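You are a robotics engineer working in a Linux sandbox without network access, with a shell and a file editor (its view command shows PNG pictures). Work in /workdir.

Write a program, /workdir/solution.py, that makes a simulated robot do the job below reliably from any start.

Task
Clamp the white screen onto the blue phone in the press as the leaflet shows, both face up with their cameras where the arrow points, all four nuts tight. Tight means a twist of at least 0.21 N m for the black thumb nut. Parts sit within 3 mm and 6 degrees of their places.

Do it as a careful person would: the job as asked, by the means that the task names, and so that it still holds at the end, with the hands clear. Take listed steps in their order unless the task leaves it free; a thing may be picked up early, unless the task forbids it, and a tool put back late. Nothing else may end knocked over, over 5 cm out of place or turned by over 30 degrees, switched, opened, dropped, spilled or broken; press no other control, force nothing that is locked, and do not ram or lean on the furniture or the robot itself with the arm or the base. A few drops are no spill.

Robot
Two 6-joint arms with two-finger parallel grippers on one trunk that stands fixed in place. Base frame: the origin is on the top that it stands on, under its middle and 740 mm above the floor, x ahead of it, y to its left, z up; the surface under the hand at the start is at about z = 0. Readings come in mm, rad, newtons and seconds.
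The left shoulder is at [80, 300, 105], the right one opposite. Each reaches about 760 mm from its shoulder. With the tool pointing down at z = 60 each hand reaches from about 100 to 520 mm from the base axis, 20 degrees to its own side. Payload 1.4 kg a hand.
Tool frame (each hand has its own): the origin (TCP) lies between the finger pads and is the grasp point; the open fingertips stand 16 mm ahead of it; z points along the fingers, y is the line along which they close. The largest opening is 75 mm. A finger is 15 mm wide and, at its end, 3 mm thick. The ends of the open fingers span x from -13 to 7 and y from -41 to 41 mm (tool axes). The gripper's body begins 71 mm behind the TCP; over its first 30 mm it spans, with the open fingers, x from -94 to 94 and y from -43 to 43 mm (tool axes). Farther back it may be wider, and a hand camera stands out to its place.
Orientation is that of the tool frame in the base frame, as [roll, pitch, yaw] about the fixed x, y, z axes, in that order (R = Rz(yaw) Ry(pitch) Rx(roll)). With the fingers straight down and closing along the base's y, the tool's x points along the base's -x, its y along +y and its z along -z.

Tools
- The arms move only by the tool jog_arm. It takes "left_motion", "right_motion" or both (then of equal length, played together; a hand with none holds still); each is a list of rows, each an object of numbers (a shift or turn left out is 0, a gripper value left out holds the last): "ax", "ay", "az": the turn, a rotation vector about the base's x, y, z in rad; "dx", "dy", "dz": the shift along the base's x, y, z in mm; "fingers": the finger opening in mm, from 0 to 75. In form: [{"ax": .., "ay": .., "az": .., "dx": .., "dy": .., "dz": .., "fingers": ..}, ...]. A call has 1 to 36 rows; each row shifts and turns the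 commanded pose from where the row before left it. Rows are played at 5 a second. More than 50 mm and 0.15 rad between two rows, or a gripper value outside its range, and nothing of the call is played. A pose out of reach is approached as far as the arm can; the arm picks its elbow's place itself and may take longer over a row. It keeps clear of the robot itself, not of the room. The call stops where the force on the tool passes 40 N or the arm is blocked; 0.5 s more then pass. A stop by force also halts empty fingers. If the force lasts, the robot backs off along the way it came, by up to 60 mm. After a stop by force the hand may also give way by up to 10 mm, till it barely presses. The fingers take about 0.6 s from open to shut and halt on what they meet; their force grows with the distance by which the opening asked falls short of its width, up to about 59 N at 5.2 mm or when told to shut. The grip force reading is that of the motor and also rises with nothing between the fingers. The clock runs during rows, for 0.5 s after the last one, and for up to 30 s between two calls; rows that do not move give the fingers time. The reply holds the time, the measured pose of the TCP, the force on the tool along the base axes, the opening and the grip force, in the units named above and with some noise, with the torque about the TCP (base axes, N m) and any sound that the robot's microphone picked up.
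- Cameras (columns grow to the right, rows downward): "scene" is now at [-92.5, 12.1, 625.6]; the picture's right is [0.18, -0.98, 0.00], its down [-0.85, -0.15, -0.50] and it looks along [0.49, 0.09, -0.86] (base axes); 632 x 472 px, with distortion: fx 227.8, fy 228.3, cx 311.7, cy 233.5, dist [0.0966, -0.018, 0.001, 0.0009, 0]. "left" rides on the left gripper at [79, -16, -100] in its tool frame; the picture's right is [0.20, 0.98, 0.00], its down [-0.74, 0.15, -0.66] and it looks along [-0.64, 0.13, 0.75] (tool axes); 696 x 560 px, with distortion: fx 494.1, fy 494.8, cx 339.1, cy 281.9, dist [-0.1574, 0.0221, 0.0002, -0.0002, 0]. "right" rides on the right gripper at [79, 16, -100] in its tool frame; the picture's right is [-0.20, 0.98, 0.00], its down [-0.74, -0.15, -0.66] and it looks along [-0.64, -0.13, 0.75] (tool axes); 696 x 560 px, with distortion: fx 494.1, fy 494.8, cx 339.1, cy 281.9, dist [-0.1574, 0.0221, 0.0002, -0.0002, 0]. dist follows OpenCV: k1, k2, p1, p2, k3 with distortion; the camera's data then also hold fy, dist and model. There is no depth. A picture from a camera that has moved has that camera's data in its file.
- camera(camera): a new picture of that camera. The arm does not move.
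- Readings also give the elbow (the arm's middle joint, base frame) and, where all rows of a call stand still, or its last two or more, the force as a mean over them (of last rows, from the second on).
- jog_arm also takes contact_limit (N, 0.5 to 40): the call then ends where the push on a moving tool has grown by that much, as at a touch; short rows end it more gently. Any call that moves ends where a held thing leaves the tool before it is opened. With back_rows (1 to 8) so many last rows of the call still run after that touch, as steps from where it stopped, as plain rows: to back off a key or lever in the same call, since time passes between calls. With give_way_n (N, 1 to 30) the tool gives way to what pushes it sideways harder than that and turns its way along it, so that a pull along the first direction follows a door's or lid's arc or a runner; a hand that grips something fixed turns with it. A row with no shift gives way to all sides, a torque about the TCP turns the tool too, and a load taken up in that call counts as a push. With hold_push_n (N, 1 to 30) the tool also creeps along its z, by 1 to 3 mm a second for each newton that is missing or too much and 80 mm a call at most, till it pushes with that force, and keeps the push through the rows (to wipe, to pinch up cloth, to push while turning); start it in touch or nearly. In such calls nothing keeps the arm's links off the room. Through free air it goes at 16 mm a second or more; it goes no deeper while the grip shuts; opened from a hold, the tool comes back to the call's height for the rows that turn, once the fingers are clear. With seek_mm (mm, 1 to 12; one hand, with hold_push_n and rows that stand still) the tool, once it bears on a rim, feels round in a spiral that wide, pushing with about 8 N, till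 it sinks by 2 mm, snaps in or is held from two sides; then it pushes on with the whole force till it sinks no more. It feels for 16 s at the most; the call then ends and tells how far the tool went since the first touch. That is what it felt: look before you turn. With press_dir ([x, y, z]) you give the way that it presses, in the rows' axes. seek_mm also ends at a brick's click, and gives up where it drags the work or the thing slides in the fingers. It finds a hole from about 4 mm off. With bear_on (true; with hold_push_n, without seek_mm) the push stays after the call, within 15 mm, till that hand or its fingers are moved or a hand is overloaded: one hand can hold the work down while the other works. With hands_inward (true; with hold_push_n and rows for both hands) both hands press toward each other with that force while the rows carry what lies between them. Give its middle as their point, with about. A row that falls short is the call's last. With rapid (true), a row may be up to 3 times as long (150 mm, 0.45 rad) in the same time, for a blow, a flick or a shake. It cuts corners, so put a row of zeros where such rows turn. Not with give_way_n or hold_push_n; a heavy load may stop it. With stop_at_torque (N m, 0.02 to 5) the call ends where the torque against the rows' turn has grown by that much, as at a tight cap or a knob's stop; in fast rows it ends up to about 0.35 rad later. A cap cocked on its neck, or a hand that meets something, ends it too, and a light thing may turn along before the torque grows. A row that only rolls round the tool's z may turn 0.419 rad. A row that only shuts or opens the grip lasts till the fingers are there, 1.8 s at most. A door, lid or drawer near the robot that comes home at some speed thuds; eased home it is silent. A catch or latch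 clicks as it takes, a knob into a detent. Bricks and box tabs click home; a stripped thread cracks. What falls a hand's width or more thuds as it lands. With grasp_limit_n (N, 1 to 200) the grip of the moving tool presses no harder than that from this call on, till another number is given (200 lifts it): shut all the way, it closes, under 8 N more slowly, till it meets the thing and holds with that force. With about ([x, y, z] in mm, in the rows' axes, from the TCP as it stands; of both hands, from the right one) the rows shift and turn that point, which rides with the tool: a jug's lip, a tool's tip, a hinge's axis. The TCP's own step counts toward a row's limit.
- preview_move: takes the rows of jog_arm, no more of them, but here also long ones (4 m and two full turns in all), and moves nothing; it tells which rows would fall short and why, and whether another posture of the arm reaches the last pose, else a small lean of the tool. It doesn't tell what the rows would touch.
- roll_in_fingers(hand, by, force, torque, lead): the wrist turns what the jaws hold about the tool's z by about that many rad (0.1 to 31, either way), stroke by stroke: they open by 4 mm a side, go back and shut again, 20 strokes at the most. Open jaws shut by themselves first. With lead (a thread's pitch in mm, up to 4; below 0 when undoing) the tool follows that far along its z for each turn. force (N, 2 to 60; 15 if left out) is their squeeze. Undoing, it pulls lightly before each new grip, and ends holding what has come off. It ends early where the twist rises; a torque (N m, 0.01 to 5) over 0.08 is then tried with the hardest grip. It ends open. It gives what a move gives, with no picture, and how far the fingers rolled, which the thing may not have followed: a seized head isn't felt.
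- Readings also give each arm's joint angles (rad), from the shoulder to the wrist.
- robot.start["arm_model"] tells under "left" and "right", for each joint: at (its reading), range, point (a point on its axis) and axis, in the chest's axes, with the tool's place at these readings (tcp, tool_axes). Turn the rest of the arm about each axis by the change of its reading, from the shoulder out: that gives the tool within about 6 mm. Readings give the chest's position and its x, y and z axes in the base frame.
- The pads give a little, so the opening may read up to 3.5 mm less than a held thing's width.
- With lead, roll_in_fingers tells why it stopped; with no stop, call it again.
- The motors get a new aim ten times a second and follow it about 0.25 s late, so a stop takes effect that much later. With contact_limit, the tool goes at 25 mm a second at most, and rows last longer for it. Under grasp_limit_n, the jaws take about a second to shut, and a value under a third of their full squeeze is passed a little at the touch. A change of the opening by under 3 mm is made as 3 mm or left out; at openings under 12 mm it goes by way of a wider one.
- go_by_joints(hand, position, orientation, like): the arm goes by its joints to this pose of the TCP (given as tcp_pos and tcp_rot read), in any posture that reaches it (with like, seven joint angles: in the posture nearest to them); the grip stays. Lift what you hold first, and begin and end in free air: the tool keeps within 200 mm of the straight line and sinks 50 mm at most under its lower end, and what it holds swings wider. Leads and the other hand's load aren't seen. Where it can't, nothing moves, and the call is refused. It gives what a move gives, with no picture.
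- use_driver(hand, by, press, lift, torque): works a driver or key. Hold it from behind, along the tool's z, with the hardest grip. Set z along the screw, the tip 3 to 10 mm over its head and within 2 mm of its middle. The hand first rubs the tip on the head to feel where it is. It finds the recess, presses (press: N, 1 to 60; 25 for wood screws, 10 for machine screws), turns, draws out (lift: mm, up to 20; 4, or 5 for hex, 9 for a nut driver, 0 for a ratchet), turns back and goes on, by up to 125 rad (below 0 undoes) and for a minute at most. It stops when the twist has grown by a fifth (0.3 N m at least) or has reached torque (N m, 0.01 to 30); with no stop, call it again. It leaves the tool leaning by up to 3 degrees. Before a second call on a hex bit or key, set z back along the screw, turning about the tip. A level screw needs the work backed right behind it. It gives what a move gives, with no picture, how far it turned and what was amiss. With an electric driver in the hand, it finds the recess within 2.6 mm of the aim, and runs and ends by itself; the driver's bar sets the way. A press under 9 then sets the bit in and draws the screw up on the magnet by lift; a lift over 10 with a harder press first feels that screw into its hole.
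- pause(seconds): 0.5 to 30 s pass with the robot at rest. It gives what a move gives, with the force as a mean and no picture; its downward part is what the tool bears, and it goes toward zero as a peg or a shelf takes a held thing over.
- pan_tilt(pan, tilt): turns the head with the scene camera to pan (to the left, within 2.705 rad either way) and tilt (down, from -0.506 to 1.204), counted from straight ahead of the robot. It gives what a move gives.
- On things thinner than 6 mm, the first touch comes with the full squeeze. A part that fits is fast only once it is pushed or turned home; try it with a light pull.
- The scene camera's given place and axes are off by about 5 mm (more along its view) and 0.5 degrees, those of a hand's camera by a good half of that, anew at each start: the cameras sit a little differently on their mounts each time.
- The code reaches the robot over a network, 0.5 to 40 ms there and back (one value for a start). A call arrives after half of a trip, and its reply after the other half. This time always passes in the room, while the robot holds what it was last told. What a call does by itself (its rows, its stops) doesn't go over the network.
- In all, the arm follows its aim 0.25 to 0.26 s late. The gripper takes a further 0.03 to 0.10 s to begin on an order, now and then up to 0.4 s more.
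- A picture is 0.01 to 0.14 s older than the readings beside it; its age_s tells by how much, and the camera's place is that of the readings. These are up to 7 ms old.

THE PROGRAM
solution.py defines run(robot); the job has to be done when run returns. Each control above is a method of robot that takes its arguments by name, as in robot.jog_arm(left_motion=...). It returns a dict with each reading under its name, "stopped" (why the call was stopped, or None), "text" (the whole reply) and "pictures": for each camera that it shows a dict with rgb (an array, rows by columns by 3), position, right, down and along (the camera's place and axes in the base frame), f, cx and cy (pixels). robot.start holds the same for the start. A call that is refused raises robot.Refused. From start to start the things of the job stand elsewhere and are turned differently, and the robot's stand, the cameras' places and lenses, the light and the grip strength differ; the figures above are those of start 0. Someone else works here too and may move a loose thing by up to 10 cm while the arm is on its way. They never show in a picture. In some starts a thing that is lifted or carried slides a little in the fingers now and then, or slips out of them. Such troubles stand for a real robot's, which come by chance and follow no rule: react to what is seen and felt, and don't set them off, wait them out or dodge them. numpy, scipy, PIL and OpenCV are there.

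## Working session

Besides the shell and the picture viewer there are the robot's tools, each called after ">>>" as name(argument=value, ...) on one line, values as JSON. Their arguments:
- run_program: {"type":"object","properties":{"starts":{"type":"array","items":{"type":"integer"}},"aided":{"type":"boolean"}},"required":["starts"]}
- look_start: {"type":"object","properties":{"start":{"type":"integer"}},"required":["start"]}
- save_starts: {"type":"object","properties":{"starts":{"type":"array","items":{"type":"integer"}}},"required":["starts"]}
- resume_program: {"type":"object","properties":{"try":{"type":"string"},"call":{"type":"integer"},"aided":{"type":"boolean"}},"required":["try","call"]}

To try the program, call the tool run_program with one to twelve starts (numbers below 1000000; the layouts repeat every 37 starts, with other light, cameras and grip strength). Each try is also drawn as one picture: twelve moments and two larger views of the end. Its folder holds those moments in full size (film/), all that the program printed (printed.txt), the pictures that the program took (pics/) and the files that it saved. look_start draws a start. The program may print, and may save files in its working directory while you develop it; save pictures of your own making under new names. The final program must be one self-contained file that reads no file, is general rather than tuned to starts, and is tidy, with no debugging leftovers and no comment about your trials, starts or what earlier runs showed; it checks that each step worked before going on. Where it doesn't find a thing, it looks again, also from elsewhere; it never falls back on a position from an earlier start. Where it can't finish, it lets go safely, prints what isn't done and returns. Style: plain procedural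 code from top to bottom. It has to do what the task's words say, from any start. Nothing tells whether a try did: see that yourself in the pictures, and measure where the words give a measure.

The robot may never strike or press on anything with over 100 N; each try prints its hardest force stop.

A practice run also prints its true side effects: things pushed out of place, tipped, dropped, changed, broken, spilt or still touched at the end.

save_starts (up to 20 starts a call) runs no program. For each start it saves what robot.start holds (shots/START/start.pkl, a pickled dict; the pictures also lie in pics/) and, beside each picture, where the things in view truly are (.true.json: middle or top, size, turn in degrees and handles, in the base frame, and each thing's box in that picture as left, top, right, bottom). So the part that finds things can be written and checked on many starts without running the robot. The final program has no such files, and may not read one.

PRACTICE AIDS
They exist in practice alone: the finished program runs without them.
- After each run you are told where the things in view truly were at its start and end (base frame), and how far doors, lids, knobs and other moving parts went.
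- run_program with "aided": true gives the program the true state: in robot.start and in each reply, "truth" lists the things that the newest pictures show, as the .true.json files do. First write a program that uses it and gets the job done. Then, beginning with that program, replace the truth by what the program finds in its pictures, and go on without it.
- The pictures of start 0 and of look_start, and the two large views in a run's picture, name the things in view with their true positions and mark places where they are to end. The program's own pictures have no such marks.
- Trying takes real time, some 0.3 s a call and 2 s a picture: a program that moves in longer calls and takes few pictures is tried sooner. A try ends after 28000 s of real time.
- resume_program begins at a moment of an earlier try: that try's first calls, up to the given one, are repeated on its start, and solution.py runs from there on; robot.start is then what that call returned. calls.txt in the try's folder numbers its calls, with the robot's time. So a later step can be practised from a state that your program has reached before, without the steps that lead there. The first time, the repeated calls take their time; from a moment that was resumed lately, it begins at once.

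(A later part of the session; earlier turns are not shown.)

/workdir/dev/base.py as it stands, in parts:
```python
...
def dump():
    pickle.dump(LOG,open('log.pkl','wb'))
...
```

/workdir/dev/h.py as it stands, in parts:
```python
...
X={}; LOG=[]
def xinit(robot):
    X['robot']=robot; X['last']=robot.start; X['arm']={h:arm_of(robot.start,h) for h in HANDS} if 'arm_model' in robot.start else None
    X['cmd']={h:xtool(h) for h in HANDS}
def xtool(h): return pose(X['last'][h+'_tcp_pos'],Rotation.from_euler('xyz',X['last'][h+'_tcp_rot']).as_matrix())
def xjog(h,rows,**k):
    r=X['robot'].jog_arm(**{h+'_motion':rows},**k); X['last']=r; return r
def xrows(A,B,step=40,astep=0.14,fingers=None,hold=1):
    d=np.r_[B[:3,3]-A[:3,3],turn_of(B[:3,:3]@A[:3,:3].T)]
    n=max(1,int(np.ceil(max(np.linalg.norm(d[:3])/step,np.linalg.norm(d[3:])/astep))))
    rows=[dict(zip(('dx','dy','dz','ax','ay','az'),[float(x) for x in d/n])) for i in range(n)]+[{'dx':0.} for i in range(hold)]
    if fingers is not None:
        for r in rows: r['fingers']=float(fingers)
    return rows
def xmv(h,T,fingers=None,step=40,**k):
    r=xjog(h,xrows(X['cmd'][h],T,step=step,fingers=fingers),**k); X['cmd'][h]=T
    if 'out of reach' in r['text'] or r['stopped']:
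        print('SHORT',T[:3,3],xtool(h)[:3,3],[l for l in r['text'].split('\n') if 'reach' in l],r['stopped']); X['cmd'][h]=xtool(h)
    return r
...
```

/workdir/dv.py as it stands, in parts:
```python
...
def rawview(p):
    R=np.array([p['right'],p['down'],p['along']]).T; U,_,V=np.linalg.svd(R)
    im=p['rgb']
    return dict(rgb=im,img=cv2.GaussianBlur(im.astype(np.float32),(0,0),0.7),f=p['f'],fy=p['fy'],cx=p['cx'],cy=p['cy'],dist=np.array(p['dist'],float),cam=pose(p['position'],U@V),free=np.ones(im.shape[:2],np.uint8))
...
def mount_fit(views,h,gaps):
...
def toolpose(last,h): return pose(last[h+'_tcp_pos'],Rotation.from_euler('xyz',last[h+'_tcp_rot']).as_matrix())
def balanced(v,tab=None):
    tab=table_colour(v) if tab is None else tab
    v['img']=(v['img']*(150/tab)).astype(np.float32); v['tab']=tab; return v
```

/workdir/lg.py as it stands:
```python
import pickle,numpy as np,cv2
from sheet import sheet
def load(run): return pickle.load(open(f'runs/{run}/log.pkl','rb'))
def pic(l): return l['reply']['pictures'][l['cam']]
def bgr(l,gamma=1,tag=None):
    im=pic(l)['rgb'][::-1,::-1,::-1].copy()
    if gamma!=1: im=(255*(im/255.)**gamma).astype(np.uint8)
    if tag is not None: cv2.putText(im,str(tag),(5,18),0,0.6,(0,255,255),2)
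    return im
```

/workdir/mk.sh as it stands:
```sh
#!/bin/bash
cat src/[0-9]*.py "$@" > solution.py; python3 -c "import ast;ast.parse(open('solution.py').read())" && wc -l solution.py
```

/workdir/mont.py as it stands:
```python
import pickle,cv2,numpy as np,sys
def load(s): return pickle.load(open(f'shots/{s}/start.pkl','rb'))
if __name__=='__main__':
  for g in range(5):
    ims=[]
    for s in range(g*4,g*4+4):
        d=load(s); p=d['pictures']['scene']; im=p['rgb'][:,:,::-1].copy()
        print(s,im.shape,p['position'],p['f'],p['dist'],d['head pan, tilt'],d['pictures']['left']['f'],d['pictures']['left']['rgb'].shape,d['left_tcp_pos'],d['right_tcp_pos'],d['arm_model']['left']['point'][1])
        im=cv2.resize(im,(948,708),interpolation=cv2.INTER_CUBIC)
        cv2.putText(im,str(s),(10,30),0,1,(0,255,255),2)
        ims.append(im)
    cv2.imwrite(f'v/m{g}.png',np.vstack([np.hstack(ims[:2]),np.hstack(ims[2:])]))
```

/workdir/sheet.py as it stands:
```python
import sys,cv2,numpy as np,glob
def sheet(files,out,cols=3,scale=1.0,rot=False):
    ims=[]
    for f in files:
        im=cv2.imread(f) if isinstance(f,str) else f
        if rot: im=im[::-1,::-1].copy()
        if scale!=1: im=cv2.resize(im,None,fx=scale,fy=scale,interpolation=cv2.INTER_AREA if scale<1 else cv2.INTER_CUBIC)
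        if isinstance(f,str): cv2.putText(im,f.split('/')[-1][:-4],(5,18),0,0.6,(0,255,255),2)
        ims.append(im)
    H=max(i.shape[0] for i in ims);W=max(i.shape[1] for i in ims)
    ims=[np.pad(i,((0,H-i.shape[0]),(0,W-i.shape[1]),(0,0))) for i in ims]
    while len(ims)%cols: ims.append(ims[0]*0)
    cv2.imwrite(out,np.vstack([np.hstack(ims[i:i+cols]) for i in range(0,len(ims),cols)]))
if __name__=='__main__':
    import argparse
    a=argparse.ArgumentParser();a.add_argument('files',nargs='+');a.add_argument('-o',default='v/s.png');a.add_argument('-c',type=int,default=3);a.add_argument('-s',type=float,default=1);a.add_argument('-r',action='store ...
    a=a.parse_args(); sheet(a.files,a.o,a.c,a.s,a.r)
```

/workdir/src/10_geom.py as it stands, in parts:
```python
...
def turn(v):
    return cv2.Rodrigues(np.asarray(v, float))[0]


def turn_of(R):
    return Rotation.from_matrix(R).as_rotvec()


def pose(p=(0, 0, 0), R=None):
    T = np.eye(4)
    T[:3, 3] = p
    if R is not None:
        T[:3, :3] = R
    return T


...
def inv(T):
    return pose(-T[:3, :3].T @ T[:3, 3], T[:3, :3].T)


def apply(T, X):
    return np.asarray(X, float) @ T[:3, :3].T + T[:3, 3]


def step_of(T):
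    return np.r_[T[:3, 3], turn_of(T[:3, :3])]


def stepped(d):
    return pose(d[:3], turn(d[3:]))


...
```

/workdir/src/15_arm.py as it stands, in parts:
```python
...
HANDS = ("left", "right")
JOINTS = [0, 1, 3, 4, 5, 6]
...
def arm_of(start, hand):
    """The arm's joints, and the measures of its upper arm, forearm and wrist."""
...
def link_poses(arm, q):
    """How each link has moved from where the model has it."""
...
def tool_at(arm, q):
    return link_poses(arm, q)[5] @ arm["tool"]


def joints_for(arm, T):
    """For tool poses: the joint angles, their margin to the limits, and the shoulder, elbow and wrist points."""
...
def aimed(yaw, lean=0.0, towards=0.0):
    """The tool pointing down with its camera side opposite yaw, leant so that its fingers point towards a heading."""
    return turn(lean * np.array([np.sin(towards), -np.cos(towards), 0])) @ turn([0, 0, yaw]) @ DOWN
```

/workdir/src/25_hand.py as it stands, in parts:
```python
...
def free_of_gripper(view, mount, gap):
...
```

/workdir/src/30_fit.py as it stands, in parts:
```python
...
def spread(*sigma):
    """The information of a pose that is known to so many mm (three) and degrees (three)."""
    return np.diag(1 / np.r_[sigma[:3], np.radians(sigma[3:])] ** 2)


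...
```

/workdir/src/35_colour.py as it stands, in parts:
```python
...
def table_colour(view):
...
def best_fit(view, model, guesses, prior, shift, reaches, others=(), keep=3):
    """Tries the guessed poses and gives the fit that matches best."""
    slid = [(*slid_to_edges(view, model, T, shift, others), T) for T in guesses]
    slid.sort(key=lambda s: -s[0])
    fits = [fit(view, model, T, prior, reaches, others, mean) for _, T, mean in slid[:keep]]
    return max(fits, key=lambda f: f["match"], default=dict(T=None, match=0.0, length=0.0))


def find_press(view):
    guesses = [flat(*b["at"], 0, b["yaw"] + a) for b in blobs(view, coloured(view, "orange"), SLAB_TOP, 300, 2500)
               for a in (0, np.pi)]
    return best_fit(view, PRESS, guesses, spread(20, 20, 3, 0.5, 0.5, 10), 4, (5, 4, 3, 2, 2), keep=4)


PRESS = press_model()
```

View /workdir/runs/009_start0/film.png

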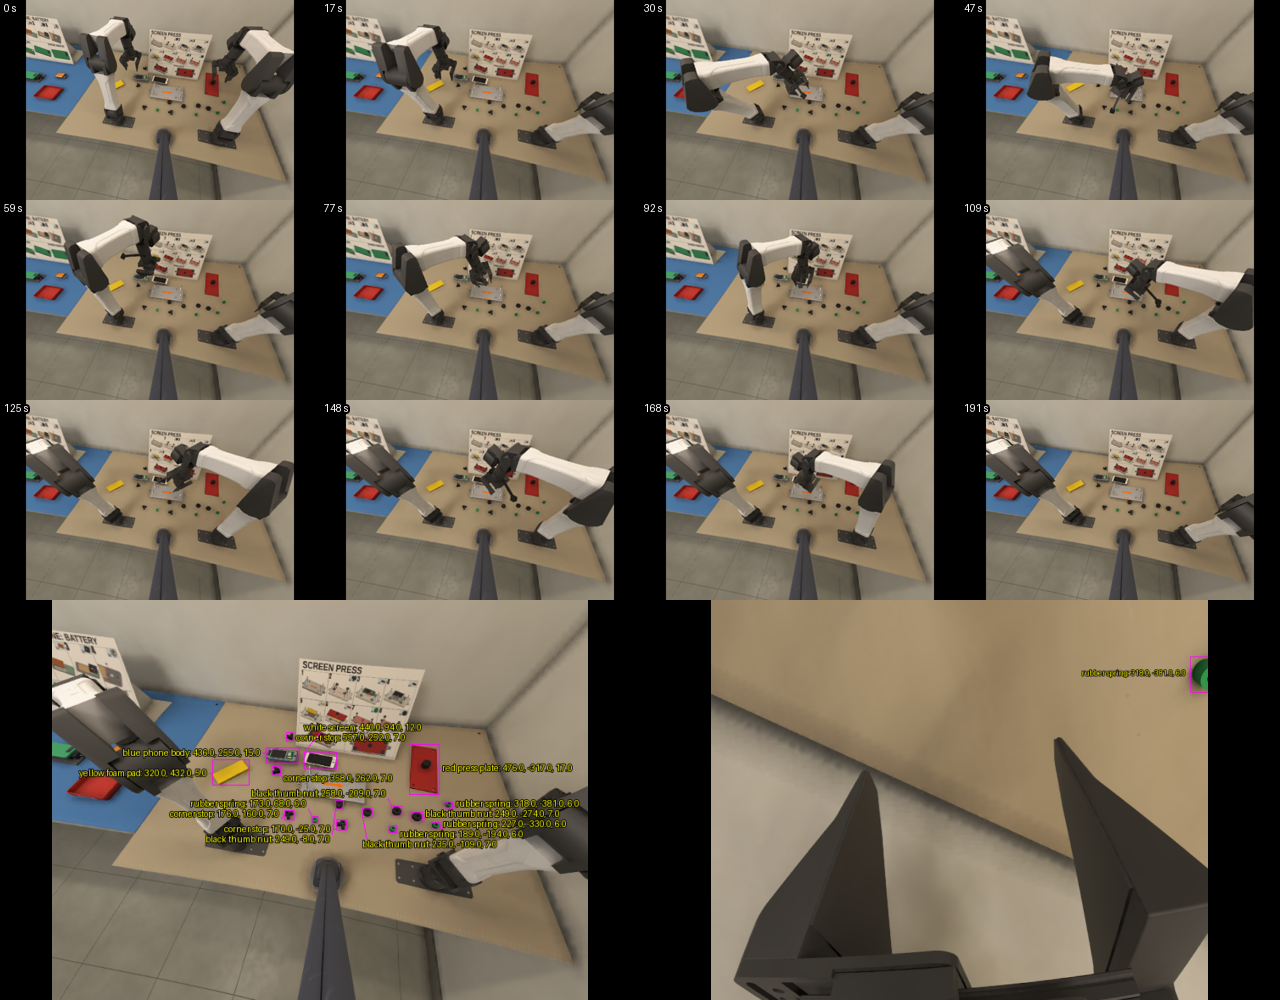

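```bash
cd /workdir; cat > t7.py <<'E'
from dv import *
from lg import load,pic
import mont
for run in sys.argv[1:]:
    s=int(run.split('start')[1]); st=mont.load(s); L=load(run)
    v=balanced(rawview(st['pictures']['scene'])); P=find_press(v)['T']
    out=[]
    for h in HANDS:
        ls=[l for l in L if l['name']=='fing' and l['cam']==h]
        M=mount_fit([rawview(pic(l)) for l in ls],h,[l['last'][h+'_finger_gap'] for l in ls])
        ls=[l for l in L if l['name']!='fing' and l['cam']==h]
        tab=None
        for l in ls:
            v=rawview(pic(l)); T=toolpose(l['last'],h); given=v['cam']
            v['free']=free_of_gripper(v,M,75.1); v['cam']=T@M
            if tab is None: tab=table_colour(v)
            balanced(v,tab)
            C=inv(P)@v['cam']; c=C[:3,3]; A=np.eye(6); A[:3,3:]=-np.array([[0,-c[2],c[1]],[c[2],0,-c[0]],[-c[1],c[0],0]])
            pr=A.T@spread(10,10,10,3,3,3)@A
            r=best_fit(v,PRESS,[P],pr,50,(16,10,6,4,3,2,2))
            out.append(dict(h=h,name=l['name'],q=np.array(l['last'][h+'_joint angles'])[JOINTS],T=T,M=M,seen=inv(v['cam'])@r['T'],info=r['info'],match=r['match'],given=given,F=l['last'][h+'_wrist_force'],tq=l['last'][h+'_wrist_torque'],cmd=l['cmd'][h]))
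            d=step_of(inv(T)@(P@inv(r['T'])@T))
            print(h,l['name'],T[:3,3],'%.2f %d'%(r['match'],r['length']),d[:3],np.degrees(d[3:]))
    pickle.dump((P,out),open(f'err_{run}.pkl','wb'))
E
python3 t7.py 009_start0; python3 t7.py 009_start1 009_start2 009_start3 | awk '{print $(NF-8)}' | tr '\n' ' '
```

```text
left p [323.3  21.1 175.6] 0.91 1700 [-4.94 -1.79 -0.08] [-0.41 -0.66 -1.71]
left p [318.3  33.8 116.3] 0.89 2582 [-4.04  4.    0.23] [-0.98  0.27 -2.1 ]
left p [237.3  44.9 155.7] 0.89 1916 [-4.04  1.72  1.51] [-0.97 -0.34 -1.43]
left b [237.6  43.9 156.4] 0.89 1885 [-5.12  1.89  1.69] [-0.98 -0.5  -1.61]
left b [236.9  45.2 154.8] 0.86 1867 [-3.96  1.89  1.74] [-0.96 -0.39 -1.47]
left b [234.6  45.1 155.1] 0.87 1884 [-5.11  2.1   1.19] [-0.87 -0.47 -1.68]
left b [237.7  44.6 155.9] 0.88 1874 [-3.96  1.94  1.92] [-0.97 -0.44 -1.42]
left b [236.7  45.5 155. ] 0.88 1885 [-3.79  1.79  1.38] [-0.94 -0.45 -1.43]
left b [237.1  45.  155.3] 0.87 1877 [-4.72  1.83  1.46] [-1.02 -0.43 -1.49]
left p [243.3 141.3 142. ] 0.88 2038 [2.4  2.74 0.55] [-0.51  0.75 -1.6 ]
left p [218.7  42.6 169.5] 0.85 1929 [-3.21  3.47  1.52] [-1.11 -0.27 -1.65]
left p [300.6  47.9 116.6] 0.91 2411 [-1.89  3.01  1.53] [-0.69  0.56 -1.7 ]
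left p [288.8  90.5 177.1] 0.84 1945 [-3.95  1.63 -0.34] [-0.94 -0.08 -1.91]
left p [225.6  53.1 105.2] 0.86 2341 [0.27 2.66 2.73] [-0.78  0.02 -1.09]
left p [341.  175.4 185.8] 0.63 1166 [13.47 -4.13 -1.29] [-0.16 -0.29 -1.91]
left b [342.8 176.1 185.5] 0.61 1111 [13.77 -6.01 -1.29] [-0.54 -0.18 -2.15]
left b [341.4 175.9 187. ] 0.66 1208 [12.71 -4.09 -1.24] [-0.08 -0.33 -1.67]
left b [340.5 176.1 186.3] 0.64 1165 [14.27 -4.03 -1.35] [-0.06 -0.3  -1.94]
left b [341.7 175.3 186.4] 0.63 1161 [12.51 -4.07 -1.52] [-0.05 -0.24 -1.76]
left b [341.8 175.4 187.4] 0.64 1167 [12.69 -3.79 -1.  ] [ 0.01 -0.26 -1.72]
left b [340.2 174.5 187.1] 0.63 1159 [14.15 -3.89 -1.51] [-0.01 -0.27 -1.99]
left p [228.2 -17.2 128.9] 0.81 1874 [-2.85  3.02  2.47] [-0.72 -0.37 -1.14]
left p [283.2 104.1 124.1] 0.46 1008 [  0.48   2.64 -13.56] [ 0.31  3.34 -2.99]
left p [253.1  56.5 131.5] 0.87 2423 [-4.63  2.21  1.32] [-0.98 -0.07 -1.71]
left p [202.5  64.7 158.7] 0.85 2001 [-0.21  4.45  1.48] [-1.03  0.13 -1.59]
left p [298.9  61.5 150.5] 0.84 1501 [-4.7  -1.5   1.17] [-0.66 -0.63 -1.66]
left p [288.4  39.9 158.5] 0.91 1950 [-5.07  1.79  0.89] [-0.97 -0.28 -1.87]
left p [241.4   7.5 101.3] 0.88 2233 [-3.23  1.41  2.85] [-0.78 -0.44 -1.19]
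left p [300.6  74.8 168. ] 0.90 2112 [-2.96  2.8  -0.02] [-0.99  0.19 -1.92]
left p [301.3  86.8 127.8] 0.91 2268 [-3.97  1.83  0.09] [-0.93  0.11 -1.86]
left p [375.   11.  125.8] 0.89 1968 [ 4.1  -1.88  1.97] [ 1.17  0.35 -1.61]
left p [308.1  75.3 102.2] 0.87 2286 [2.46 2.07 1.03] [ 0.08  0.96 -1.58]
left p [297.9  59.9 129.8] 0.90 2448 [-2.54  1.7   1.27] [-1.06  0.2  -1.5 ]
left p [276.9  77.2 136. ] 0.89 1705 [-3.91 -1.12  1.44] [-0.7  -0.86 -1.64]
right p [316.8 -24.  123.9] 0.86 2190 [-5.5   0.86  3.69] [ 3.04 -1.58 -0.09]
right p [270.2  49.6 189.3] 0.89 1945 [-1.2   2.63  6.33] [-0.4  -3.02 -0.34]
right p [256.8 -64.9 110.6] 0.43 962 [ -4.44   3.62 -18.66] [2.47 4.17 2.67]
right b [257.1 -65.  110.6] 0.41 932 [ -3.78   2.2  -20.89] [1.83 4.03 2.39]
right b [255.8 -65.  111.5] 0.43 979 [ -4.17   4.5  -21.71] [1.9  3.89 2.12]
right b [256.1 -64.  109.7] 0.43 994 [ -4.61   5.34 -17.47] [2.64 3.8  2.37]
right b [256.4 -63.5 111.5] 0.43 968 [ -3.98   3.12 -18.31] [2.62 3.91 2.57]
right b [256.1 -64.4 110.4] 0.44 997 [ -4.39   3.47 -17.66] [2.58 3.88 2.61]
right b [255.9 -64.9 110.8] 0.45 999 [ -4.35   4.23 -18.32] [2.62 3.87 2.49]
right p [286.7  -0.1 150.4] 0.90 1774 [0.54 3.13 5.06] [-0.98 -3.26 -0.46]
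right p [265.9  -9.6 109.2] 0.45 1160 [ -6.27  -4.51 -14.36] [0.22 3.58 0.8 ]
right p [298.6   8.9 113.9] 0.92 1746 [2.88 4.61 3.35] [-1.97 -2.85 -0.12]
right p [283.4  19.1 198.5] 0.88 2159 [-3.05  2.28  6.27] [ 2.17 -2.53 -0.47]
right p [322.3  -9.2 128.7] 0.80 1958 [-3.93  1.05  6.57] [ 0.88 -2.99 -0.32]
right p [248.9 -34.4 166.3] 0.90 1961 [-3.84 -0.51  3.59] [ 2.97 -0.75 -0.18]
right b [249.8 -34.2 166.6] 0.90 1952 [-3.73 -0.59  3.76] [ 3.01 -0.75 -0.22]
right b [248.3 -35.  166. ] 0.89 1942 [-3.67  0.99  3.39] [ 2.99 -0.83 -0.42]
right b [248.5 -33.7 166.1] 0.90 1965 [-3.84  0.71  3.82] [ 2.96 -0.73 -0.41]
right b [248.5 -35.3 166. ] 0.89 1947 [-3.72 -0.92  3.55] [ 3.02 -0.78 -0.27]
right b [249.  -33.9 166.7] 0.90 1956 [-3.88 -0.51  3.45] [ 2.99 -0.77 -0.27]
right b [249.  -35.1 166.6] 0.89 1954 [-3.83 -0.14  4.06] [ 3.05 -0.83 -0.23]
right p [309.  -19.9 138.1] 0.90 2045 [-0.59 -4.21 -0.5 ] [0.9  3.41 0.01]
right p [299.5 -69.7 136.5] 0.89 2120 [-3.79 -2.69  0.65] [ 3.11  1.22 -0.21]
right p [250.1   6.9 210.7] 0.84 1803 [-2.27  4.5   5.17] [ 0.9  -3.23 -0.1 ]
right p [207.4  24.8 138.5] 0.86 2274 [-2.74  4.66  4.14] [ 2.15 -2.55 -0.06]
right p [345.5  13.7 139.2] 0.84 2144 [-0.18 -5.    0.23] [-0.07  3.04 -0.27]
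right p [284.4 -30.7 162.9] 0.94 1834 [-4.8   1.02  2.81] [ 3.15 -0.24 -0.43]
right p [282.4 -28.5 123.9] 0.87 2474 [-3.77 -0.75  4.56] [ 3.08 -1.   -0.4 ]
right p [291.1  25.3 135.9] 0.91 2388 [-4.07  3.6   5.41] [ 1.09 -3.22 -0.07]
right p [268.1  -5.5 126.4] 0.89 2129 [-1.74  3.96  4.91] [-0.41 -3.09 -0.02]
right p [390.7 -58.4 173.5] 0.60 1310 [ -0.78  -7.01 -10.76] [ 0.55  4.55 -1.04]
right p [264.2 -48.7 156.7] 0.83 1402 [-1.68 -4.5  -2.36] [ 1.32  2.3  -0.38]
right p [325.1 -82.3 148.6] 0.90 1981 [-1.23 -4.24  0.59] [ 2.29  2.26 -0.3 ]
right p [290.5 -23.1 158.1] 0.85 2000 [-4.26 -2.94  4.11] [ 3.34 -0.45 -0.29]
114.8] 2153 143.6] 141.1] 0.86 ] 142.2] 142.4] 141.8] [ 2061 0.86 2036 124.8] [ 2399 2361 2363 2326 2396 2340 0.88 1533 2074 2323 0.90 2586 2680 1830 2030 114.3] 146.3] 189.5] 129.6] 0.88 0.92 0.91 0.90 0.90 0.90 0.91 0.91 0.90 0.87 2249 ] 0.91 106.9] 123.7] 0.86 125.1] 124.8] 124.1] 0.84 124.2] 0.88 134.5] 109.8] 0.88 1791 175.6] 0.95 0.90 0.88 0.90 0.92 103.4] 0.83 174.8] 2505 [ 2009 2007 2017 2017 1984 2014 0.60 [ 0.90 2079 1611 183.4] 183.1] 184.1] 184.8] 0.62 182.6] 182.6] 1877 0.65 [ 2202 146.8] 2044 1306 2327 2577 98.6] 2558 0.92 [ 2022 0.90 0.90 149.8] 0.88 0.88 0.89 1704 0.88 108.8] 1747 2144 128.5] 0.91 0.87 1858 0.88 0.88 0.86 0.87 1862 0.86 0.87 0.87 0.90 ] 0.91 0.90 0.91 1784 0.90 1969 0.83 1880 0.92 2497 2057 2005 2049 0.94 2004 2012 0.94 0.89 1940 2507 0.90 0.58 0.66 0.81 0.66 1202 0.81 1254 0.82 0.85 124.6] 2510 159.4] 0.81 0.48 0.87 0.92 0.91 0.86 0.89 0.91 1917 0.65 0.67 1802 0.88 1770 0.89 1804 0.88 1795 0.86 0.89 0.87 0.83 0.91 137.4] 138.1] 138.3] 137.2] 138.6] 0.86 0.88 2247 0.85 2131 139.1] 1898 0.92 0.44 0.87 0.88 0.91 0.60 155.9] 0.89 
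```

```bash
cd /workdir; cat > t8.py <<'E'
from dv import *
import mont
from scipy.optimize import least_squares
def feats(a,q):
    Ls=link_poses(a,q)
    P=np.array([apply(Ls[i],a['point'][i]) for i in range(6)]); A=np.array([Ls[i][:3,:3]@a['axis'][i] for i in range(6)])
    T=Ls[5]@a['tool']
    masses=[(1,(P[1]+P[2])/2,1.2),(2,(P[2]+P[3])/2,1.0),(3,(P[3]+P[4])/2,0.45),(4,P[5],0.4),(5,apply(T,[-30,0,-90]),0.75)]
    tau=np.array([sum(np.cross(c-P[j],[0,0,-9.81*m])@A[j]/1000 for k,c,m in masses if k>=j) for j in range(6)])
    return tau
for run in sys.argv[2:]:
    s=int(run.split('start')[1]); st=mont.load(s); P,out=pickle.load(open(f'err_{run}.pkl','rb'))
    arms={h:arm_of(st,h) for h in HANDS}
    prev={}
    for o in out:
        o['tau']=feats(arms[o['h']],o['q'])
    out=[o for o in out if o['match']>0.78 and o['name']=='p']
    mode=sys.argv[1]
    def model(x,o):
        k=HANDS.index(o['h']); y=x[6+24*k:30+24*k]; a=arms[o['h']]
        dq=np.radians(y[:6]+y[6:12]*o['tau'])
        E=stepped(np.r_[y[18:21],np.radians(y[21:24])])
        return E@tool_at(a,o['q']+dq)@inv(tool_at(a,o['q']))@o['T']@o['M']@stepped(np.r_[y[12:15],np.radians(y[15:18])])
    sig=np.r_[[3]*6,[0.5 if 's' in mode else 1e-4]*6,[0.7]*3,[0.2]*3,[3 if 'b' in mode else 1e-4]*3,[0.5 if 'b' in mode else 1e-4]*3]
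    sig=np.r_[10,10,0.3,0.05,0.05,3,sig,sig]
    def res(x,show=False):
        PP=P@stepped(np.r_[x[:2],x[2]-P[2,3],np.radians(x[3:6])]); r=[]
        for o in out:
            C=model(x,o); T=C@inv(o['M']); Tm=PP@inv(o['seen'])@inv(o['M'])
            d=step_of(inv(T)@Tm); r.append(np.r_[d[:3]/0.5,np.degrees(d[3:])/0.15])
        if show: return np.array(r)*[.5,.5,.5,.15,.15,.15]
        return np.r_[np.ravel(r),x/sig]
    f=least_squares(res,np.zeros(54),x_scale=sig,loss='soft_l1'); x=f.x; r=res(x,True)
    print(run,'press',x[:6])
    for k,h in enumerate(HANDS):
        y=x[6+24*k:30+24*k]; rr=r[[o['h']==h for o in out]]
        print(h,len(rr),'off',y[:6],'sag',y[6:12],'mount',y[12:18],'base',y[18:] if 'b' in mode else '','\n     rms',rr.std(0))
E
python3 t8.py - 009_start0 009_start1 009_start2 009_start3;echo;  python3 t8.py s 009_start0 009_start1 009_start2 009_start3; echo; python3 t8.py sb 009_start0 009_start1
```

```text
009_start0 press [-0.22 -3.19 -0.05 -0.55  0.03  0.53]
left 20 off [-0.29  0.81 -0.5   0.87  0.33  1.8 ] sag [0. 0. 0. 0. 0. 0.] mount [ 0.34  1.57 -1.74 -0.1   0.02 -0.07] base  
     rms [0.64 0.39 0.33 0.13 0.12 0.12]
right 19 off [ 1.32  0.74 -0.09 -0.83  2.89  0.62] sag [-0. -0.  0.  0.  0. -0.] mount [ 0.04  1.77 -2.26 -0.08  0.03  0.02] base  
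     rms [0.59 0.62 0.8  0.22 0.15 0.13]
009_start1 press [-9.92 14.35 -0.36 -0.49 -0.01  0.89]
left 22 off [-1.75  0.36  0.64 -1.59 -0.    0.51] sag [-0.  0.  0.  0.  0.  0.] mount [ 0.08  1.82 -2.81 -0.05 -0.01 -0.03] base  
     rms [0.76 0.5  0.48 0.13 0.13 0.14]
right 22 off [ 1.84  0.51 -0.69 -4.77  0.54  1.34] sag [-0. -0.  0.  0.  0.  0.] mount [-0.06  1.2  -1.42 -0.06  0.02  0.04] base  
     rms [0.59 0.48 0.42 0.19 0.15 0.15]
009_start2 press [-8.62  8.72 -0.15 -0.29  0.07 -1.03]
left 16 off [-0.17  0.08  0.13 -3.15 -0.29 -0.6 ] sag [-0.  0.  0.  0.  0.  0.] mount [ 0.1   1.63 -1.93 -0.03  0.1   0.06] base  
     rms [0.49 0.47 0.42 0.09 0.09 0.13]
right 21 off [-0.58  0.7  -0.54 -2.32 -1.85 -3.16] sag [0. 0. 0. 0. 0. 0.] mount [-0.09  0.65 -1.46 -0.09  0.06  0.06] base  
     rms [0.79 0.66 0.93 0.26 0.14 0.14]
009_start3 press [11.16 -6.22 -0.04 -0.56 -0.04 -2.22]
left 19 off [ 1.13  0.39  0.27 -0.99 -0.32  0.65] sag [-0.  0.  0.  0.  0.  0.] mount [ 0.13  2.1  -2.32 -0.01  0.05  0.01] base  
     rms [0.57 0.61 0.52 0.12 0.12 0.15]
right 18 off [-1.94  0.56  0.29  2.94 -1.03 -3.57] sag [-0.  0.  0.  0.  0.  0.] mount [ 0.06  0.58 -1.12 -0.06  0.04  0.01] base  
     rms [0.76 0.5  0.85 0.21 0.1  0.13]

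009_start0 press [-1.81 -2.69 -0.11 -0.53  0.05  0.66]
left 20 off [-0.53  0.3  -1.11  0.98  0.29  1.72] sag [ 0.    0.04  0.11  0.18  0.84 -0.02] mount [ 0.26  0.92 -1.04 -0.01  0.03 -0.04] base  
     rms [0.56 0.33 0.33 0.1  0.1  0.12]
right 19 off [ 1.4   1.03 -3.25 -0.54  2.87  0.57] sag [ 0.    0.    0.46  0.14  0.1  -0.07] mount [ 0.06  0.89 -1.3  -0.05  0.01 -0.  ] base  
     rms [0.57 0.67 0.79 0.19 0.12 0.13]
009_start1 press [-9.22 14.22 -0.8  -0.5  -0.01  0.83]
left 22 off [-1.7   0.13 -1.   -1.46 -0.01  0.52] sag [-0.    0.03  0.26  0.03  0.31  0.05] mount [ 0.04  1.17 -1.97  0.01 -0.01 -0.02] base  
     rms [0.76 0.48 0.46 0.12 0.11 0.14]
right 22 off [ 1.77  0.16 -1.5  -4.69  0.53  1.31] sag [-0.    0.03  0.14  0.25  0.99  0.08] mount [-0.11  0.37 -0.67  0.03 -0.02  0.01] base  
     rms [0.58 0.52 0.4  0.12 0.13 0.14]
009_start2 press [-8.56  8.18 -0.25 -0.38  0.09 -1.05]
left 16 off [-0.18 -0.39 -1.1  -2.89 -0.42 -0.6 ] sag [0.   0.06 0.18 0.14 0.59 0.03] mount [ 0.01  0.78 -1.    0.02  0.11  0.09] base  
     rms [0.43 0.46 0.35 0.09 0.05 0.12]
right 21 off [-0.59  0.3  -1.88 -2.14 -1.93 -3.14] sag [-0.    0.04  0.22  0.17  0.77  0.05] mount [-0.14  0.06 -0.81 -0.01  0.05  0.06] base  
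     rms [0.73 0.68 0.88 0.23 0.09 0.14]
009_start3 press [10.46 -6.92 -0.14 -0.62 -0.01 -2.17]
left 19 off [ 1.08 -0.3  -0.38 -0.76 -0.44  0.66] sag [0.   0.06 0.1  0.25 0.81 0.06] mount [ 0.07  1.11 -1.32  0.05  0.06  0.03] base  
     rms [0.57 0.53 0.48 0.11 0.1  0.15]
right 18 off [-1.83  0.47 -0.35  2.95 -1.08 -3.51] sag [0.   0.02 0.09 0.36 0.35 0.02] mount [-0.    0.25 -0.78 -0.01  0.03  0.01] base  
     rms [0.65 0.51 0.8  0.18 0.09 0.13]

009_start0 press [-1.55 -3.61  0.03 -0.01  0.    0.44]
left 20 off [-0.42  0.24 -0.51  0.92  0.21  1.67] sag [ 0.    0.05  0.03  0.26  1.02 -0.04] mount [ 0.27  1.02 -1.06  0.01  0.04 -0.04] base [ 0.41  0.17 -2.72 -0.07 -0.63 -0.04] 
     rms [0.54 0.31 0.32 0.11 0.11 0.12]
right 19 off [ 1.18  0.95 -1.31 -1.24  2.44  0.65] sag [ 0.    0.01  0.25  0.27  0.32 -0.04] mount [-0.06  0.39 -0.63 -0.03 -0.    0.02] base [-0.11 -0.31 -0.7  -0.22 -0.98  0.  ] 
     rms [0.58 0.61 0.73 0.17 0.11 0.13]
009_start1 press [-9.53 13.02 -0.01 -0.    0.    0.95]
left 22 off [-1.74  0.63  0.11 -1.83 -0.33  0.68] sag [0.   0.02 0.13 0.13 0.81 0.03] mount [ 0.28  0.65 -1.17  0.08  0.01 -0.06] base [ 0.4   0.31  0.18 -0.15 -1.15 -0.01] 
     rms [0.67 0.41 0.33 0.1  0.11 0.12]
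right 22 off [ 1.92 -0.29 -0.48 -5.61  0.43  1.23] sag [-0.    0.03  0.11  0.38  0.6   0.08] mount [-0.09  0.11 -0.5  -0.02 -0.02  0.01] base [-1.19 -0.99  0.58 -0.38 -0.18 -0.15] 
     rms [0.48 0.41 0.35 0.1  0.13 0.14]
```

```bash
cd /workdir; cat > t9.py <<'E'
from dv import *
import mont
for run in ['009_start1']:
    s=int(run.split('start')[1]); st=mont.load(s); P,out=pickle.load(open(f'err_{run}.pkl','rb'))
    arms={h:arm_of(st,h) for h in HANDS}; pq=np.zeros(6)
    for o in out[:50]:
        a=arms[o['h']]; qc=joints_for(a,o['cmd'])[0]; qm=joints_for(a,o['T'])[0]
        print(o['h'][0],o['name'],o['T'][:3,3]-o['cmd'][:3,3],np.degrees(qm-qc),np.sign(qc-pq).astype(int),o['F'],o['tq']); pq=qc
E
python3 t9.py
```

```text
l p [ 1.32  2.94 -1.64] [-0.28 -0.34  0.82 -0.38  0.23 -0.51] [1 1 1 1 1 1] [-3.1, 3.4, -0.2] [0.01, -0.02, -0.01]
l p [ 1.6  -0.47 -1.42] [-0.47  0.56 -0.27 -0.07 -0.81 -0.8 ] [ 1 -1  1 -1  1  1] [2.9, -3.4, 1.4] [0.01, 0.05, -0.04]
l p [-0.09  0.33  0.92] [-0.02 -0.2   0.01  0.04  0.07  0.22] [-1 -1  1  1 -1 -1] [-0.3, -1.5, -0.7] [-0.02, -0.01, 0.04]
l b [-1.29  1.33 -1.58] [-0.1  -0.16  0.42  0.03 -0.29 -0.33] [0 0 0 0 0 0] [2.6, -1.6, 1.1] [0.04, 0.03, -0.05]
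l b [ 0.51  1.73 -0.58] [-0.21 -0.16  0.24 -0.    0.18  0.15] [0 0 0 0 0 0] [-2.5, 1.4, -1.4] [-0.03, 0.0, 0.04]
l b [-0.49  2.23 -0.68] [-0.32 -0.09  0.12  0.39 -0.33 -0.43] [0 0 0 0 0 0] [-1.2, 1.7, -0.4] [-0.01, 0.04, -0.05]
l b [ 1.01  0.23 -0.48] [-0.11  0.16 -0.06 -0.04  0.17  0.24] [0 0 0 0 0 0] [2.7, -3.5, 1.9] [0.02, -0.01, 0.05]
l b [ 0.81  0.83 -0.28] [-0.23  0.09 -0.06  0.1   0.03  0.27] [0 0 0 0 0 0] [-0.1, -0.8, 1.5] [0.05, -0.01, 0.07]
l b [-0.09 -0.27 -0.88] [-0.01  0.33 -0.18  0.2  -0.21 -0.4 ] [0 0 0 0 0 0] [2.4, -1.6, 1.5] [0.0, 0.04, -0.04]
l p [-0.45  0.75  1.24] [-0.08 -0.29  0.11 -0.01 -0.23 -0.33] [ 1  1 -1  1  1  1] [-2.4, 4.3, -3.1] [-0.08, -0.02, -0.05]
l p [ 1.53  1.53 -0.72] [-0.3  -0.46  0.81 -0.65  0.14  0.3 ] [-1  1 -1  1 -1 -1] [-3.7, 2.2, -2.8] [0.01, -0.06, 0.02]
l p [-0.92 -0.   -1.8 ] [-0.18  0.05  0.21 -0.13 -0.69  0.12] [ 1 -1  1 -1  1 -1] [0.4, -4.6, 0.2] [-0.03, 0.06, -0.03]
l p [1.61 1.63 0.55] [-0.14  0.16 -0.48  0.65  0.31 -0.36] [-1  1 -1 -1 -1  1] [-1.3, 3.5, -1.3] [0.05, -0.02, -0.02]
l p [-0.06  0.84 -0.61] [-0.11 -0.38  0.71 -0.48  0.07  0.57] [-1  1 -1  1 -1 -1] [-3.2, 3.6, -2.5] [0.01, 0.0, 0.02]
l p [ 0.72  0.31 -1.9 ] [-0.32  0.09  0.39 -0.37 -0.53 -0.34] [ 1 -1  1 -1  1  1] [1.8, -2.5, 1.0] [-0.01, 0.03, -0.01]
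l b [ 0.02  0.01 -1.2 ] [-0.2   0.28 -0.06  0.08 -0.5  -0.22] [0 0 0 0 0 0] [3.7, -3.3, 1.7] [0.0, 0.05, -0.04]
l b [ 0.22 -1.69 -0.7 ] [-0.1   0.05  0.17 -0.44 -0.46  0.38] [0 0 0 0 0 0] [-2.9, 2.9, -1.5] [-0.05, 0.02, 0.04]
l b [-0.08  0.61  0.  ] [-0.21 -0.42  0.67 -0.52 -0.44 -0.26] [0 0 0 0 0 0] [-1.9, 3.3, -0.5] [-0.02, 0.0, -0.02]
l b [-0.88  0.01 -0.4 ] [-0.13  0.12  0.01  0.19 -0.49  0.31] [0 0 0 0 0 0] [2.0, -4.7, 1.1] [0.01, 0.02, 0.01]
l b [0.72 0.51 0.2 ] [-0.05 -0.02 -0.05  0.11  0.25  0.38] [0 0 0 0 0 0] [1.2, -1.9, 0.4] [0.0, 0.08, 0.06]
l b [-0.48  1.01 -1.6 ] [-0.08 -0.29  0.81 -0.5  -0.14 -0.19] [0 0 0 0 0 0] [3.3, -4.1, 1.6] [0.0, 0.05, -0.07]
l p [ 1.13  0.02 -0.57] [-0.44  0.61 -0.65  0.61 -0.58  0.06] [ 1 -1  1 -1  1 -1] [-0.5, 0.5, -1.3] [-0.07, 0.07, 0.02]
l p [ 0.81  1.45 -0.38] [-0.08  0.02 -0.14  0.27  0.43 -0.45] [-1  1  1 -1 -1  1] [-0.8, 0.3, -0.7] [0.01, 0.01, 0.0]
l p [ 1.7   0.09 -0.25] [-0.26 -0.25  0.55 -0.7  -0.17  0.26] [ 1  1 -1  1  1 -1] [-2.9, 3.6, -1.9] [-0.06, 0.03, 0.03]
l p [ 0.39  2.41 -1.23] [-0.38 -0.16  0.4  -0.03 -0.47 -0.44] [ 1 -1  1 -1  1  1] [2.1, -3.0, 1.4] [0.03, -0.02, -0.07]
l p [ 1.48  0.27 -1.21] [-0.13 -0.08  0.38 -0.44  0.17  0.21] [-1  1 -1  1 -1 -1] [-5.3, 4.5, -3.2] [0.02, -0.05, 0.02]
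l p [ 0.82 -1.11  0.82] [-0.05  0.35 -0.71  0.27 -0.26 -0.25] [ 1  1  1 -1  1  1] [0.5, 1.0, -0.2] [-0.05, 0.04, -0.05]
l p [ 0.34 -2.    1.17] [-0.03  0.44 -0.96  0.36 -0.39  0.19] [ 1  1 -1  1  1 -1] [-4.5, 4.0, -1.8] [-0.02, 0.0, 0.04]
l p [-0.04  0.23 -1.59] [ 0.04  0.07  0.2  -0.22  0.17 -0.32] [-1 -1  1 -1 -1  1] [2.0, -3.1, 0.4] [0.02, 0.0, -0.04]
l p [ 0.84  0.18 -1.73] [-0.24 -0.12  0.62 -0.64 -0.34 -0.36] [ 1  1 -1  1  1  1] [-1.7, 4.8, -2.1] [0.01, 0.01, -0.04]
l p [-0.26  0.09 -2.23] [ 0.08  0.1   0.35 -0.3   0.17  0.24] [-1 -1  1 -1 -1 -1] [2.6, -3.8, 0.4] [0.06, -0.01, 0.03]
l p [ 0.92 -0.81 -2.38] [-0.16  0.52 -0.33  0.02 -0.31  0.25] [ 1  1 -1  1  1 -1] [3.0, -6.4, 2.1] [0.03, 0.07, 0.05]
l p [ 2.75 -1.17 -1.9 ] [-0.4   0.42 -0.18 -0.32 -0.3  -0.62] [ 1 -1  1  1  1  1] [1.8, -2.8, 1.1] [-0.05, 0.03, -0.02]
l p [-1.24 -0.9   1.36] [ 0.05  0.29 -0.99  0.84 -0.43  0.43] [ 1  1 -1 -1  1 -1] [-1.9, 4.8, -1.2] [-0.08, 0.05, -0.01]
r p [-3.27 -1.46  0.79] [ 0.24 -0.36  0.06  0.64 -0.12 -0.02] [-1 -1  1  1 -1  1] [-2.6, -2.0, -2.0] [0.03, -0.02, 0.07]
r p [-1.12  0.18 -0.43] [ 0.    0.4  -0.48  0.65 -0.35  0.33] [ 1  1  1 -1  1 -1] [2.4, 2.2, 1.6] [-0.01, 0.05, -0.03]
r p [ 1.3   1.48 -0.73] [ 0.19  0.37 -0.19 -0.2   0.15 -0.03] [-1  1 -1  1 -1  1] [0.4, 0.2, -1.0] [0.0, 0.0, 0.03]
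r b [ 1.9  -0.12 -0.63] [-0.2   0.32 -0.17 -0.12  0.02 -0.42] [0 0 0 0 0 0] [2.4, 1.6, 1.3] [0.01, -0.03, 0.03]
r b [ 0.2  -0.52 -0.43] [-0.12  0.05  0.05 -0.03  0.02  0.06] [0 0 0 0 0 0] [-3.0, -1.1, -0.8] [-0.01, -0.02, -0.05]
r b [2.3  1.28 0.37] [-0.09  0.54 -0.63  0.04  0.    0.1 ] [0 0 0 0 0 0] [1.5, 1.7, 0.7] [-0.02, -0.04, 0.02]
r b [ 0.3  -1.12 -0.63] [-0.21  0.02  0.13 -0.01 -0.04 -0.43] [0 0 0 0 0 0] [-1.4, -2.6, -2.5] [0.0, 0.01, 0.03]
r b [-0.4   0.18  0.37] [ 0.03 -0.18  0.08 -0.02 -0.15 -0.29] [0 0 0 0 0 0] [-2.4, -1.0, -1.9] [0.0, 0.03, 0.03]
r b [ 0.5   0.68 -0.23] [ 0.1   0.33 -0.26  0.07  0.16  0.39] [0 0 0 0 0 0] [2.0, 0.6, 1.1] [-0.01, -0.03, -0.01]
r p [ 1.22  1.53 -0.28] [-0.03  0.25 -0.13 -0.29 -0.19 -0.15] [ 1 -1 -1  1 -1  1] [3.0, 1.5, 2.3] [0.05, -0.01, 0.06]
r p [-0.82 -0.63  1.6 ] [-0.09 -0.4   0.02  0.18 -0.25  0.28] [ 1  1  1 -1  1 -1] [-0.2, -0.3, 1.6] [0.01, 0.02, -0.04]
r p [ 1.45  0.02 -0.04] [-0.01  0.44 -0.41  0.15  0.35  0.29] [-1  1  1 -1 -1 -1] [1.6, 1.9, 1.4] [-0.03, -0.02, -0.04]
r p [ 2.22  2.19 -0.55] [ 0.09  0.52 -0.36 -0.3   0.11 -0.18] [-1 -1 -1  1 -1  1] [-0.8, -0.2, -1.4] [0.04, -0.03, 0.0]
r p [-0.22 -0.98  0.18] [-0.05  0.13 -0.24  0.38  0.09 -0.43] [-1  1 -1  1 -1  1] [-1.9, -1.8, 1.2] [0.01, -0.01, 0.06]
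r p [ 0.28 -0.91 -1.14] [-0.1   0.06  0.18 -0.1   0.19  0.13] [-1 -1  1 -1 -1 -1] [0.2, 0.4, 0.6] [-0.01, 0.02, -0.06]
r b [ 1.18 -0.41 -0.74] [-0.14  0.18 -0.03 -0.13  0.02 -0.31] [0 0 0 0 0 0] [-1.3, -1.1, -1.2] [0.0, 0.05, 0.01]
```

```bash
cd /workdir; cat > dev/e2.py <<'E'
def run(robot):
    xinit(robot); rng=np.random.default_rng(1); h='left'; a=X['arm'][h]
    T0=pose((320,60,100),aimed(-0.3)); xmv(h,T0); q0=joints_for(a,T0)[0]
    def cq(q,hold=1):
        T=tool_at(a,q); xjog(h,xrows(X['cmd'][h],T,hold=hold)); X['cmd'][h]=T
        return joints_for(a,xtool(h))[0]
    for k in range(4):
        print('wait',np.degrees(cq(q0,5)-q0))
    out=[]
    for d in np.r_[np.arange(0,1.5,.15),np.arange(1.5,-1.5,-.15),np.arange(-1.5,0.1,.15)]:
        q=cq(q0+np.radians(d)); print('%.2f'%d,np.degrees(q-q0),X['last']['left_wrist_force'])
    print('naive')
    for t in range(4):
        G=pose(T0[:3,3]+rng.uniform(-30,30,3)*(1,1,.5),aimed(rng.uniform(-.8,.3))); xmv(h,G); C=G
        for k in range(6):
            T=xtool(h); d=np.r_[G[:3,3]-T[:3,3],turn_of(G[:3,:3]@T[:3,:3].T)]; print(t,k,d[:3],np.degrees(d[3:]))
            C=pose(C[:3,3]+d[:3],turn(d[3:])@C[:3,:3]); xmv(h,C)
    print('dither')
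    for t in range(6):
        G=pose(T0[:3,3]+rng.uniform(-30,30,3)*(1,1,.5),aimed(rng.uniform(-.8,.3))); xmv(h,G); qg=joints_for(a,G)[0]
        T=xtool(h); print(t,'before',T[:3,3]-G[:3,3],np.degrees(joints_for(a,T)[0]-qg))
        rows=[]; C=G
        for k,amp in enumerate(np.linspace(1.4,0,12 if t<3 else 24)):
            N=tool_at(a,qg+np.radians(amp)*(-1)**k*np.array([.6,.7,-1,1,1,1])); rows+=xrows(C,N,hold=0); C=N
        xjog(h,rows); X['cmd'][h]=C
        T=xtool(h); print(t,'after ',T[:3,3]-G[:3,3],np.degrees(joints_for(a,T)[0]-qg))
E
./mk.sh dev/h.py dev/e2.py
```

```text
576 solution.py
```

>>> run_program(starts=[1])

```text
start 1: the program ran to its end; ended at 112 s after 86 calls; force stops 0; side effects: none; picture: runs/010_start1/film.png
truly, at the start (base frame, mm): corner stop middle [93.0, 3.0, 7.0], turned -15.0 degrees; corner stop middle [239.0, -117.0, 7.0], turned -85.0 degrees; corner stop middle [437.0, -138.0, 7.0], turned -38.0 degrees; corner stop middle [226.0, -51.0, 7.0], turned 140.0 degrees; blue phone body middle [384.0, 151.0, 9.0], turned -95.0 degrees; white screen middle [433.0, -20.0, 12.0], turned -84.0 degrees; yellow foam pad middle [219.0, 289.0, 5.0], turned -74.0 degrees; red press plate middle [433.0, -344.0, 17.0], turned 89.0 degrees; rubber spring middle [237.0, 13.0, 6.0], turned -166.0 degrees; rubber spring middle [261.0, -293.0, 6.0], turned 116.0 degrees; rubber spring middle [249.0, -372.0, 6.0], turned 37.0 degrees; rubber spring middle [224.0, -199.0, 6.0], turned 67.0 degrees; black thumb nut middle [83.0, -104.0, 7.0], turned 26.0 degrees; black thumb nut middle [328.0, -312.0, 7.0], turned 35.0 degrees; black thumb nut middle [326.0, -445.0, 7.0], turned -35.0 degrees; leaflet middle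 [608.0, -45.0, 133.0], turned -87.0 degrees
truly, at the end (base frame, mm): corner stop middle [93.0, 3.0, 7.0], turned -15.0 degrees; corner stop middle [239.0, -117.0, 7.0], turned -85.0 degrees; corner stop middle [437.0, -138.0, 7.0], turned -38.0 degrees; corner stop middle [226.0, -51.0, 7.0], turned 140.0 degrees; blue phone body middle [384.0, 151.0, 9.0], turned -95.0 degrees; white screen middle [433.0, -20.0, 12.0], turned -84.0 degrees; yellow foam pad middle [219.0, 289.0, 5.0], turned -74.0 degrees; red press plate middle [433.0, -344.0, 17.0], turned 89.0 degrees; rubber spring middle [237.0, 13.0, 6.0], turned -166.0 degrees; rubber spring middle [261.0, -293.0, 6.0], turned 116.0 degrees; rubber spring middle [249.0, -372.0, 6.0], turned 37.0 degrees; rubber spring middle [224.0, -199.0, 6.0], turned 67.0 degrees; black thumb nut middle [83.0, -104.0, 7.0], turned 26.0 degrees; black thumb nut middle [328.0, -312.0, 7.0], turned 35.0 degrees; black thumb nut middle [326.0, -445.0, 7.0], turned -35.0 degrees; leaflet middle [608.0, -45.0, 133.0], turned -87.0 degrees
-1.18 -1.1  -1.14] [1.4, -1.3, -1.1]
-1.35 [-1.41 -1.53 -1.01 -1.52 -1.21 -1.19] [4.3, -2.6, 1.3]
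-1.20 [-1.3  -1.34 -1.34 -1.02 -1.22 -1.02] [-3.3, 2.8, -0.8]
-1.05 [-1.04 -0.99 -1.43 -0.8  -1.1  -1.09] [-2.5, 2.3, -1.3]
-0.90 [-0.95 -0.96 -0.91 -0.83 -1.06 -1.06] [-2.5, 2.4, -1.2]
-0.75 [-0.8  -1.05 -0.11 -1.11 -1.04 -1.01] [4.0, -2.0, 1.7]
-0.60 [-0.61 -0.94 -0.32 -0.81 -0.86 -0.65] [0.7, -0.5, 1.0]
-0.45 [-0.61 -0.73 -0.24 -0.67 -0.85 -0.65] [-0.9, 0.1, 0.7]
-0.30 [-0.27 -0.44 -0.51 -0.23 -0.61 -0.59] [-0.7, 0.4, 1.2]
-0.15 [-0.25 -0.38 -0.   -0.37 -0.47 -0.46] [-2.5, 2.8, -1.1]
-0.00 [-0.15 -0.11  0.2  -0.05 -0.36 -0.07] [3.2, -3.0, 1.3]
naive
0 0 [ 1.21 -0.57  0.32] [ 0.01 -0.18  0.17]
0 1 [ 0.51  0.43 -0.38] [ 0.1  -0.03  0.17]
0 2 [-0.89  0.63 -0.48] [0.2  0.05 0.05]
0 3 [-0.49  0.33  0.22] [-0.09 -0.02 -0.12]
0 4 [ 0.71 -0.97  1.12] [-0.27 -0.24 -0.18]
0 5 [1.01 0.13 0.32] [-0.12 -0.15  0.05]
1 0 [-0.09 -0.3  -0.37] [ 0.33  0.31 -0.53]
1 1 [0.61 0.4  0.53] [-0.16 -0.18  0.27]
1 2 [-0.49 -0.2   0.83] [-0.03 -0.17  0.04]
1 3 [0.31 0.2  0.23] [-0.03 -0.17  0.16]
1 4 [ 0.81  0.1  -0.07] [-0.13 -0.08  0.27]
1 5 [-0.19 -0.7   0.13] [-0.19  0.07  0.1 ]
2 0 [ 0.78 -0.85  0.51] [0.37 0.21 0.09]
2 1 [-0.62  0.65 -0.09] [-0.03  0.01  0.09]
2 2 [-0.12  0.75 -0.29] [-0.06 -0.11  0.2 ]
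2 3 [-0.62  0.35 -0.09] [-0.2   0.04 -0.14]
2 4 [ 1.08 -0.85  1.01] [-0.25 -0.18 -0.14]
2 5 [-1.02 -0.25 -0.49] [ 0.22  0.07 -0.2 ]
3 0 [-0.62 -1.19  2.1 ] [-0.31 -0.32 -0.55]
3 1 [-0.02  0.91  0.2 ] [0.12 0.08 0.14]
3 2 [-0.22  0.61  0.2 ] [0.12 0.08 0.14]
3 3 [ 0.08 -0.49 -1.  ] [ 0.03 -0.01  0.14]
3 4 [ 1.18 -0.69 -0.4 ] [-0.   -0.12  0.14]
3 5 [ 0.68 -0.89 -0.4 ] [ 0.03 -0.01  0.03]
dither
0 before [-0.44  1.11  0.6 ] [-0.16 -0.42  0.45 -0.16 -0.06  0.35]
0 after  [ 0.46  0.21 -0.2 ] [-0.11  0.03  0.01 -0.04 -0.02  0.17]
1 before [ 0.98 -0.72  1.04] [ 0.05  0.06 -0.37  0.01  0.06 -0.42]
1 after  [-0.92  1.08 -0.96] [-0.04 -0.14  0.44 -0.07  0.03  0.17]
2 before [-1.1   0.61 -0.04] [ 0.01 -0.58  0.86 -0.5   0.06  0.4 ]
2 after  [-1.    0.91 -0.24] [-0.02 -0.23  0.43 -0.08  0.02  0.08]
3 before [-0.24  0.7  -0.78] [-0.09  0.14  0.04  0.11  0.02  0.25]
3 after  [-0.24  1.   -0.38] [-0.17 -0.03  0.15  0.04 -0.1   0.06]
4 before [0.59 2.5  0.71] [-0.39 -0.45  0.46 -0.27 -0.1  -0.64]
4 after  [ 0.79  0.2  -0.49] [-0.2   0.05  0.06 -0.18 -0.22 -0.11]
5 before [-0.88  1.18 -0.78] [-0.15 -0.12  0.39 -0.05 -0.11  0.47]
5 after  [ 0.62  0.98 -1.28] [-0.18 -0.05  0.36 -0.31  0.03 -0.02]
```

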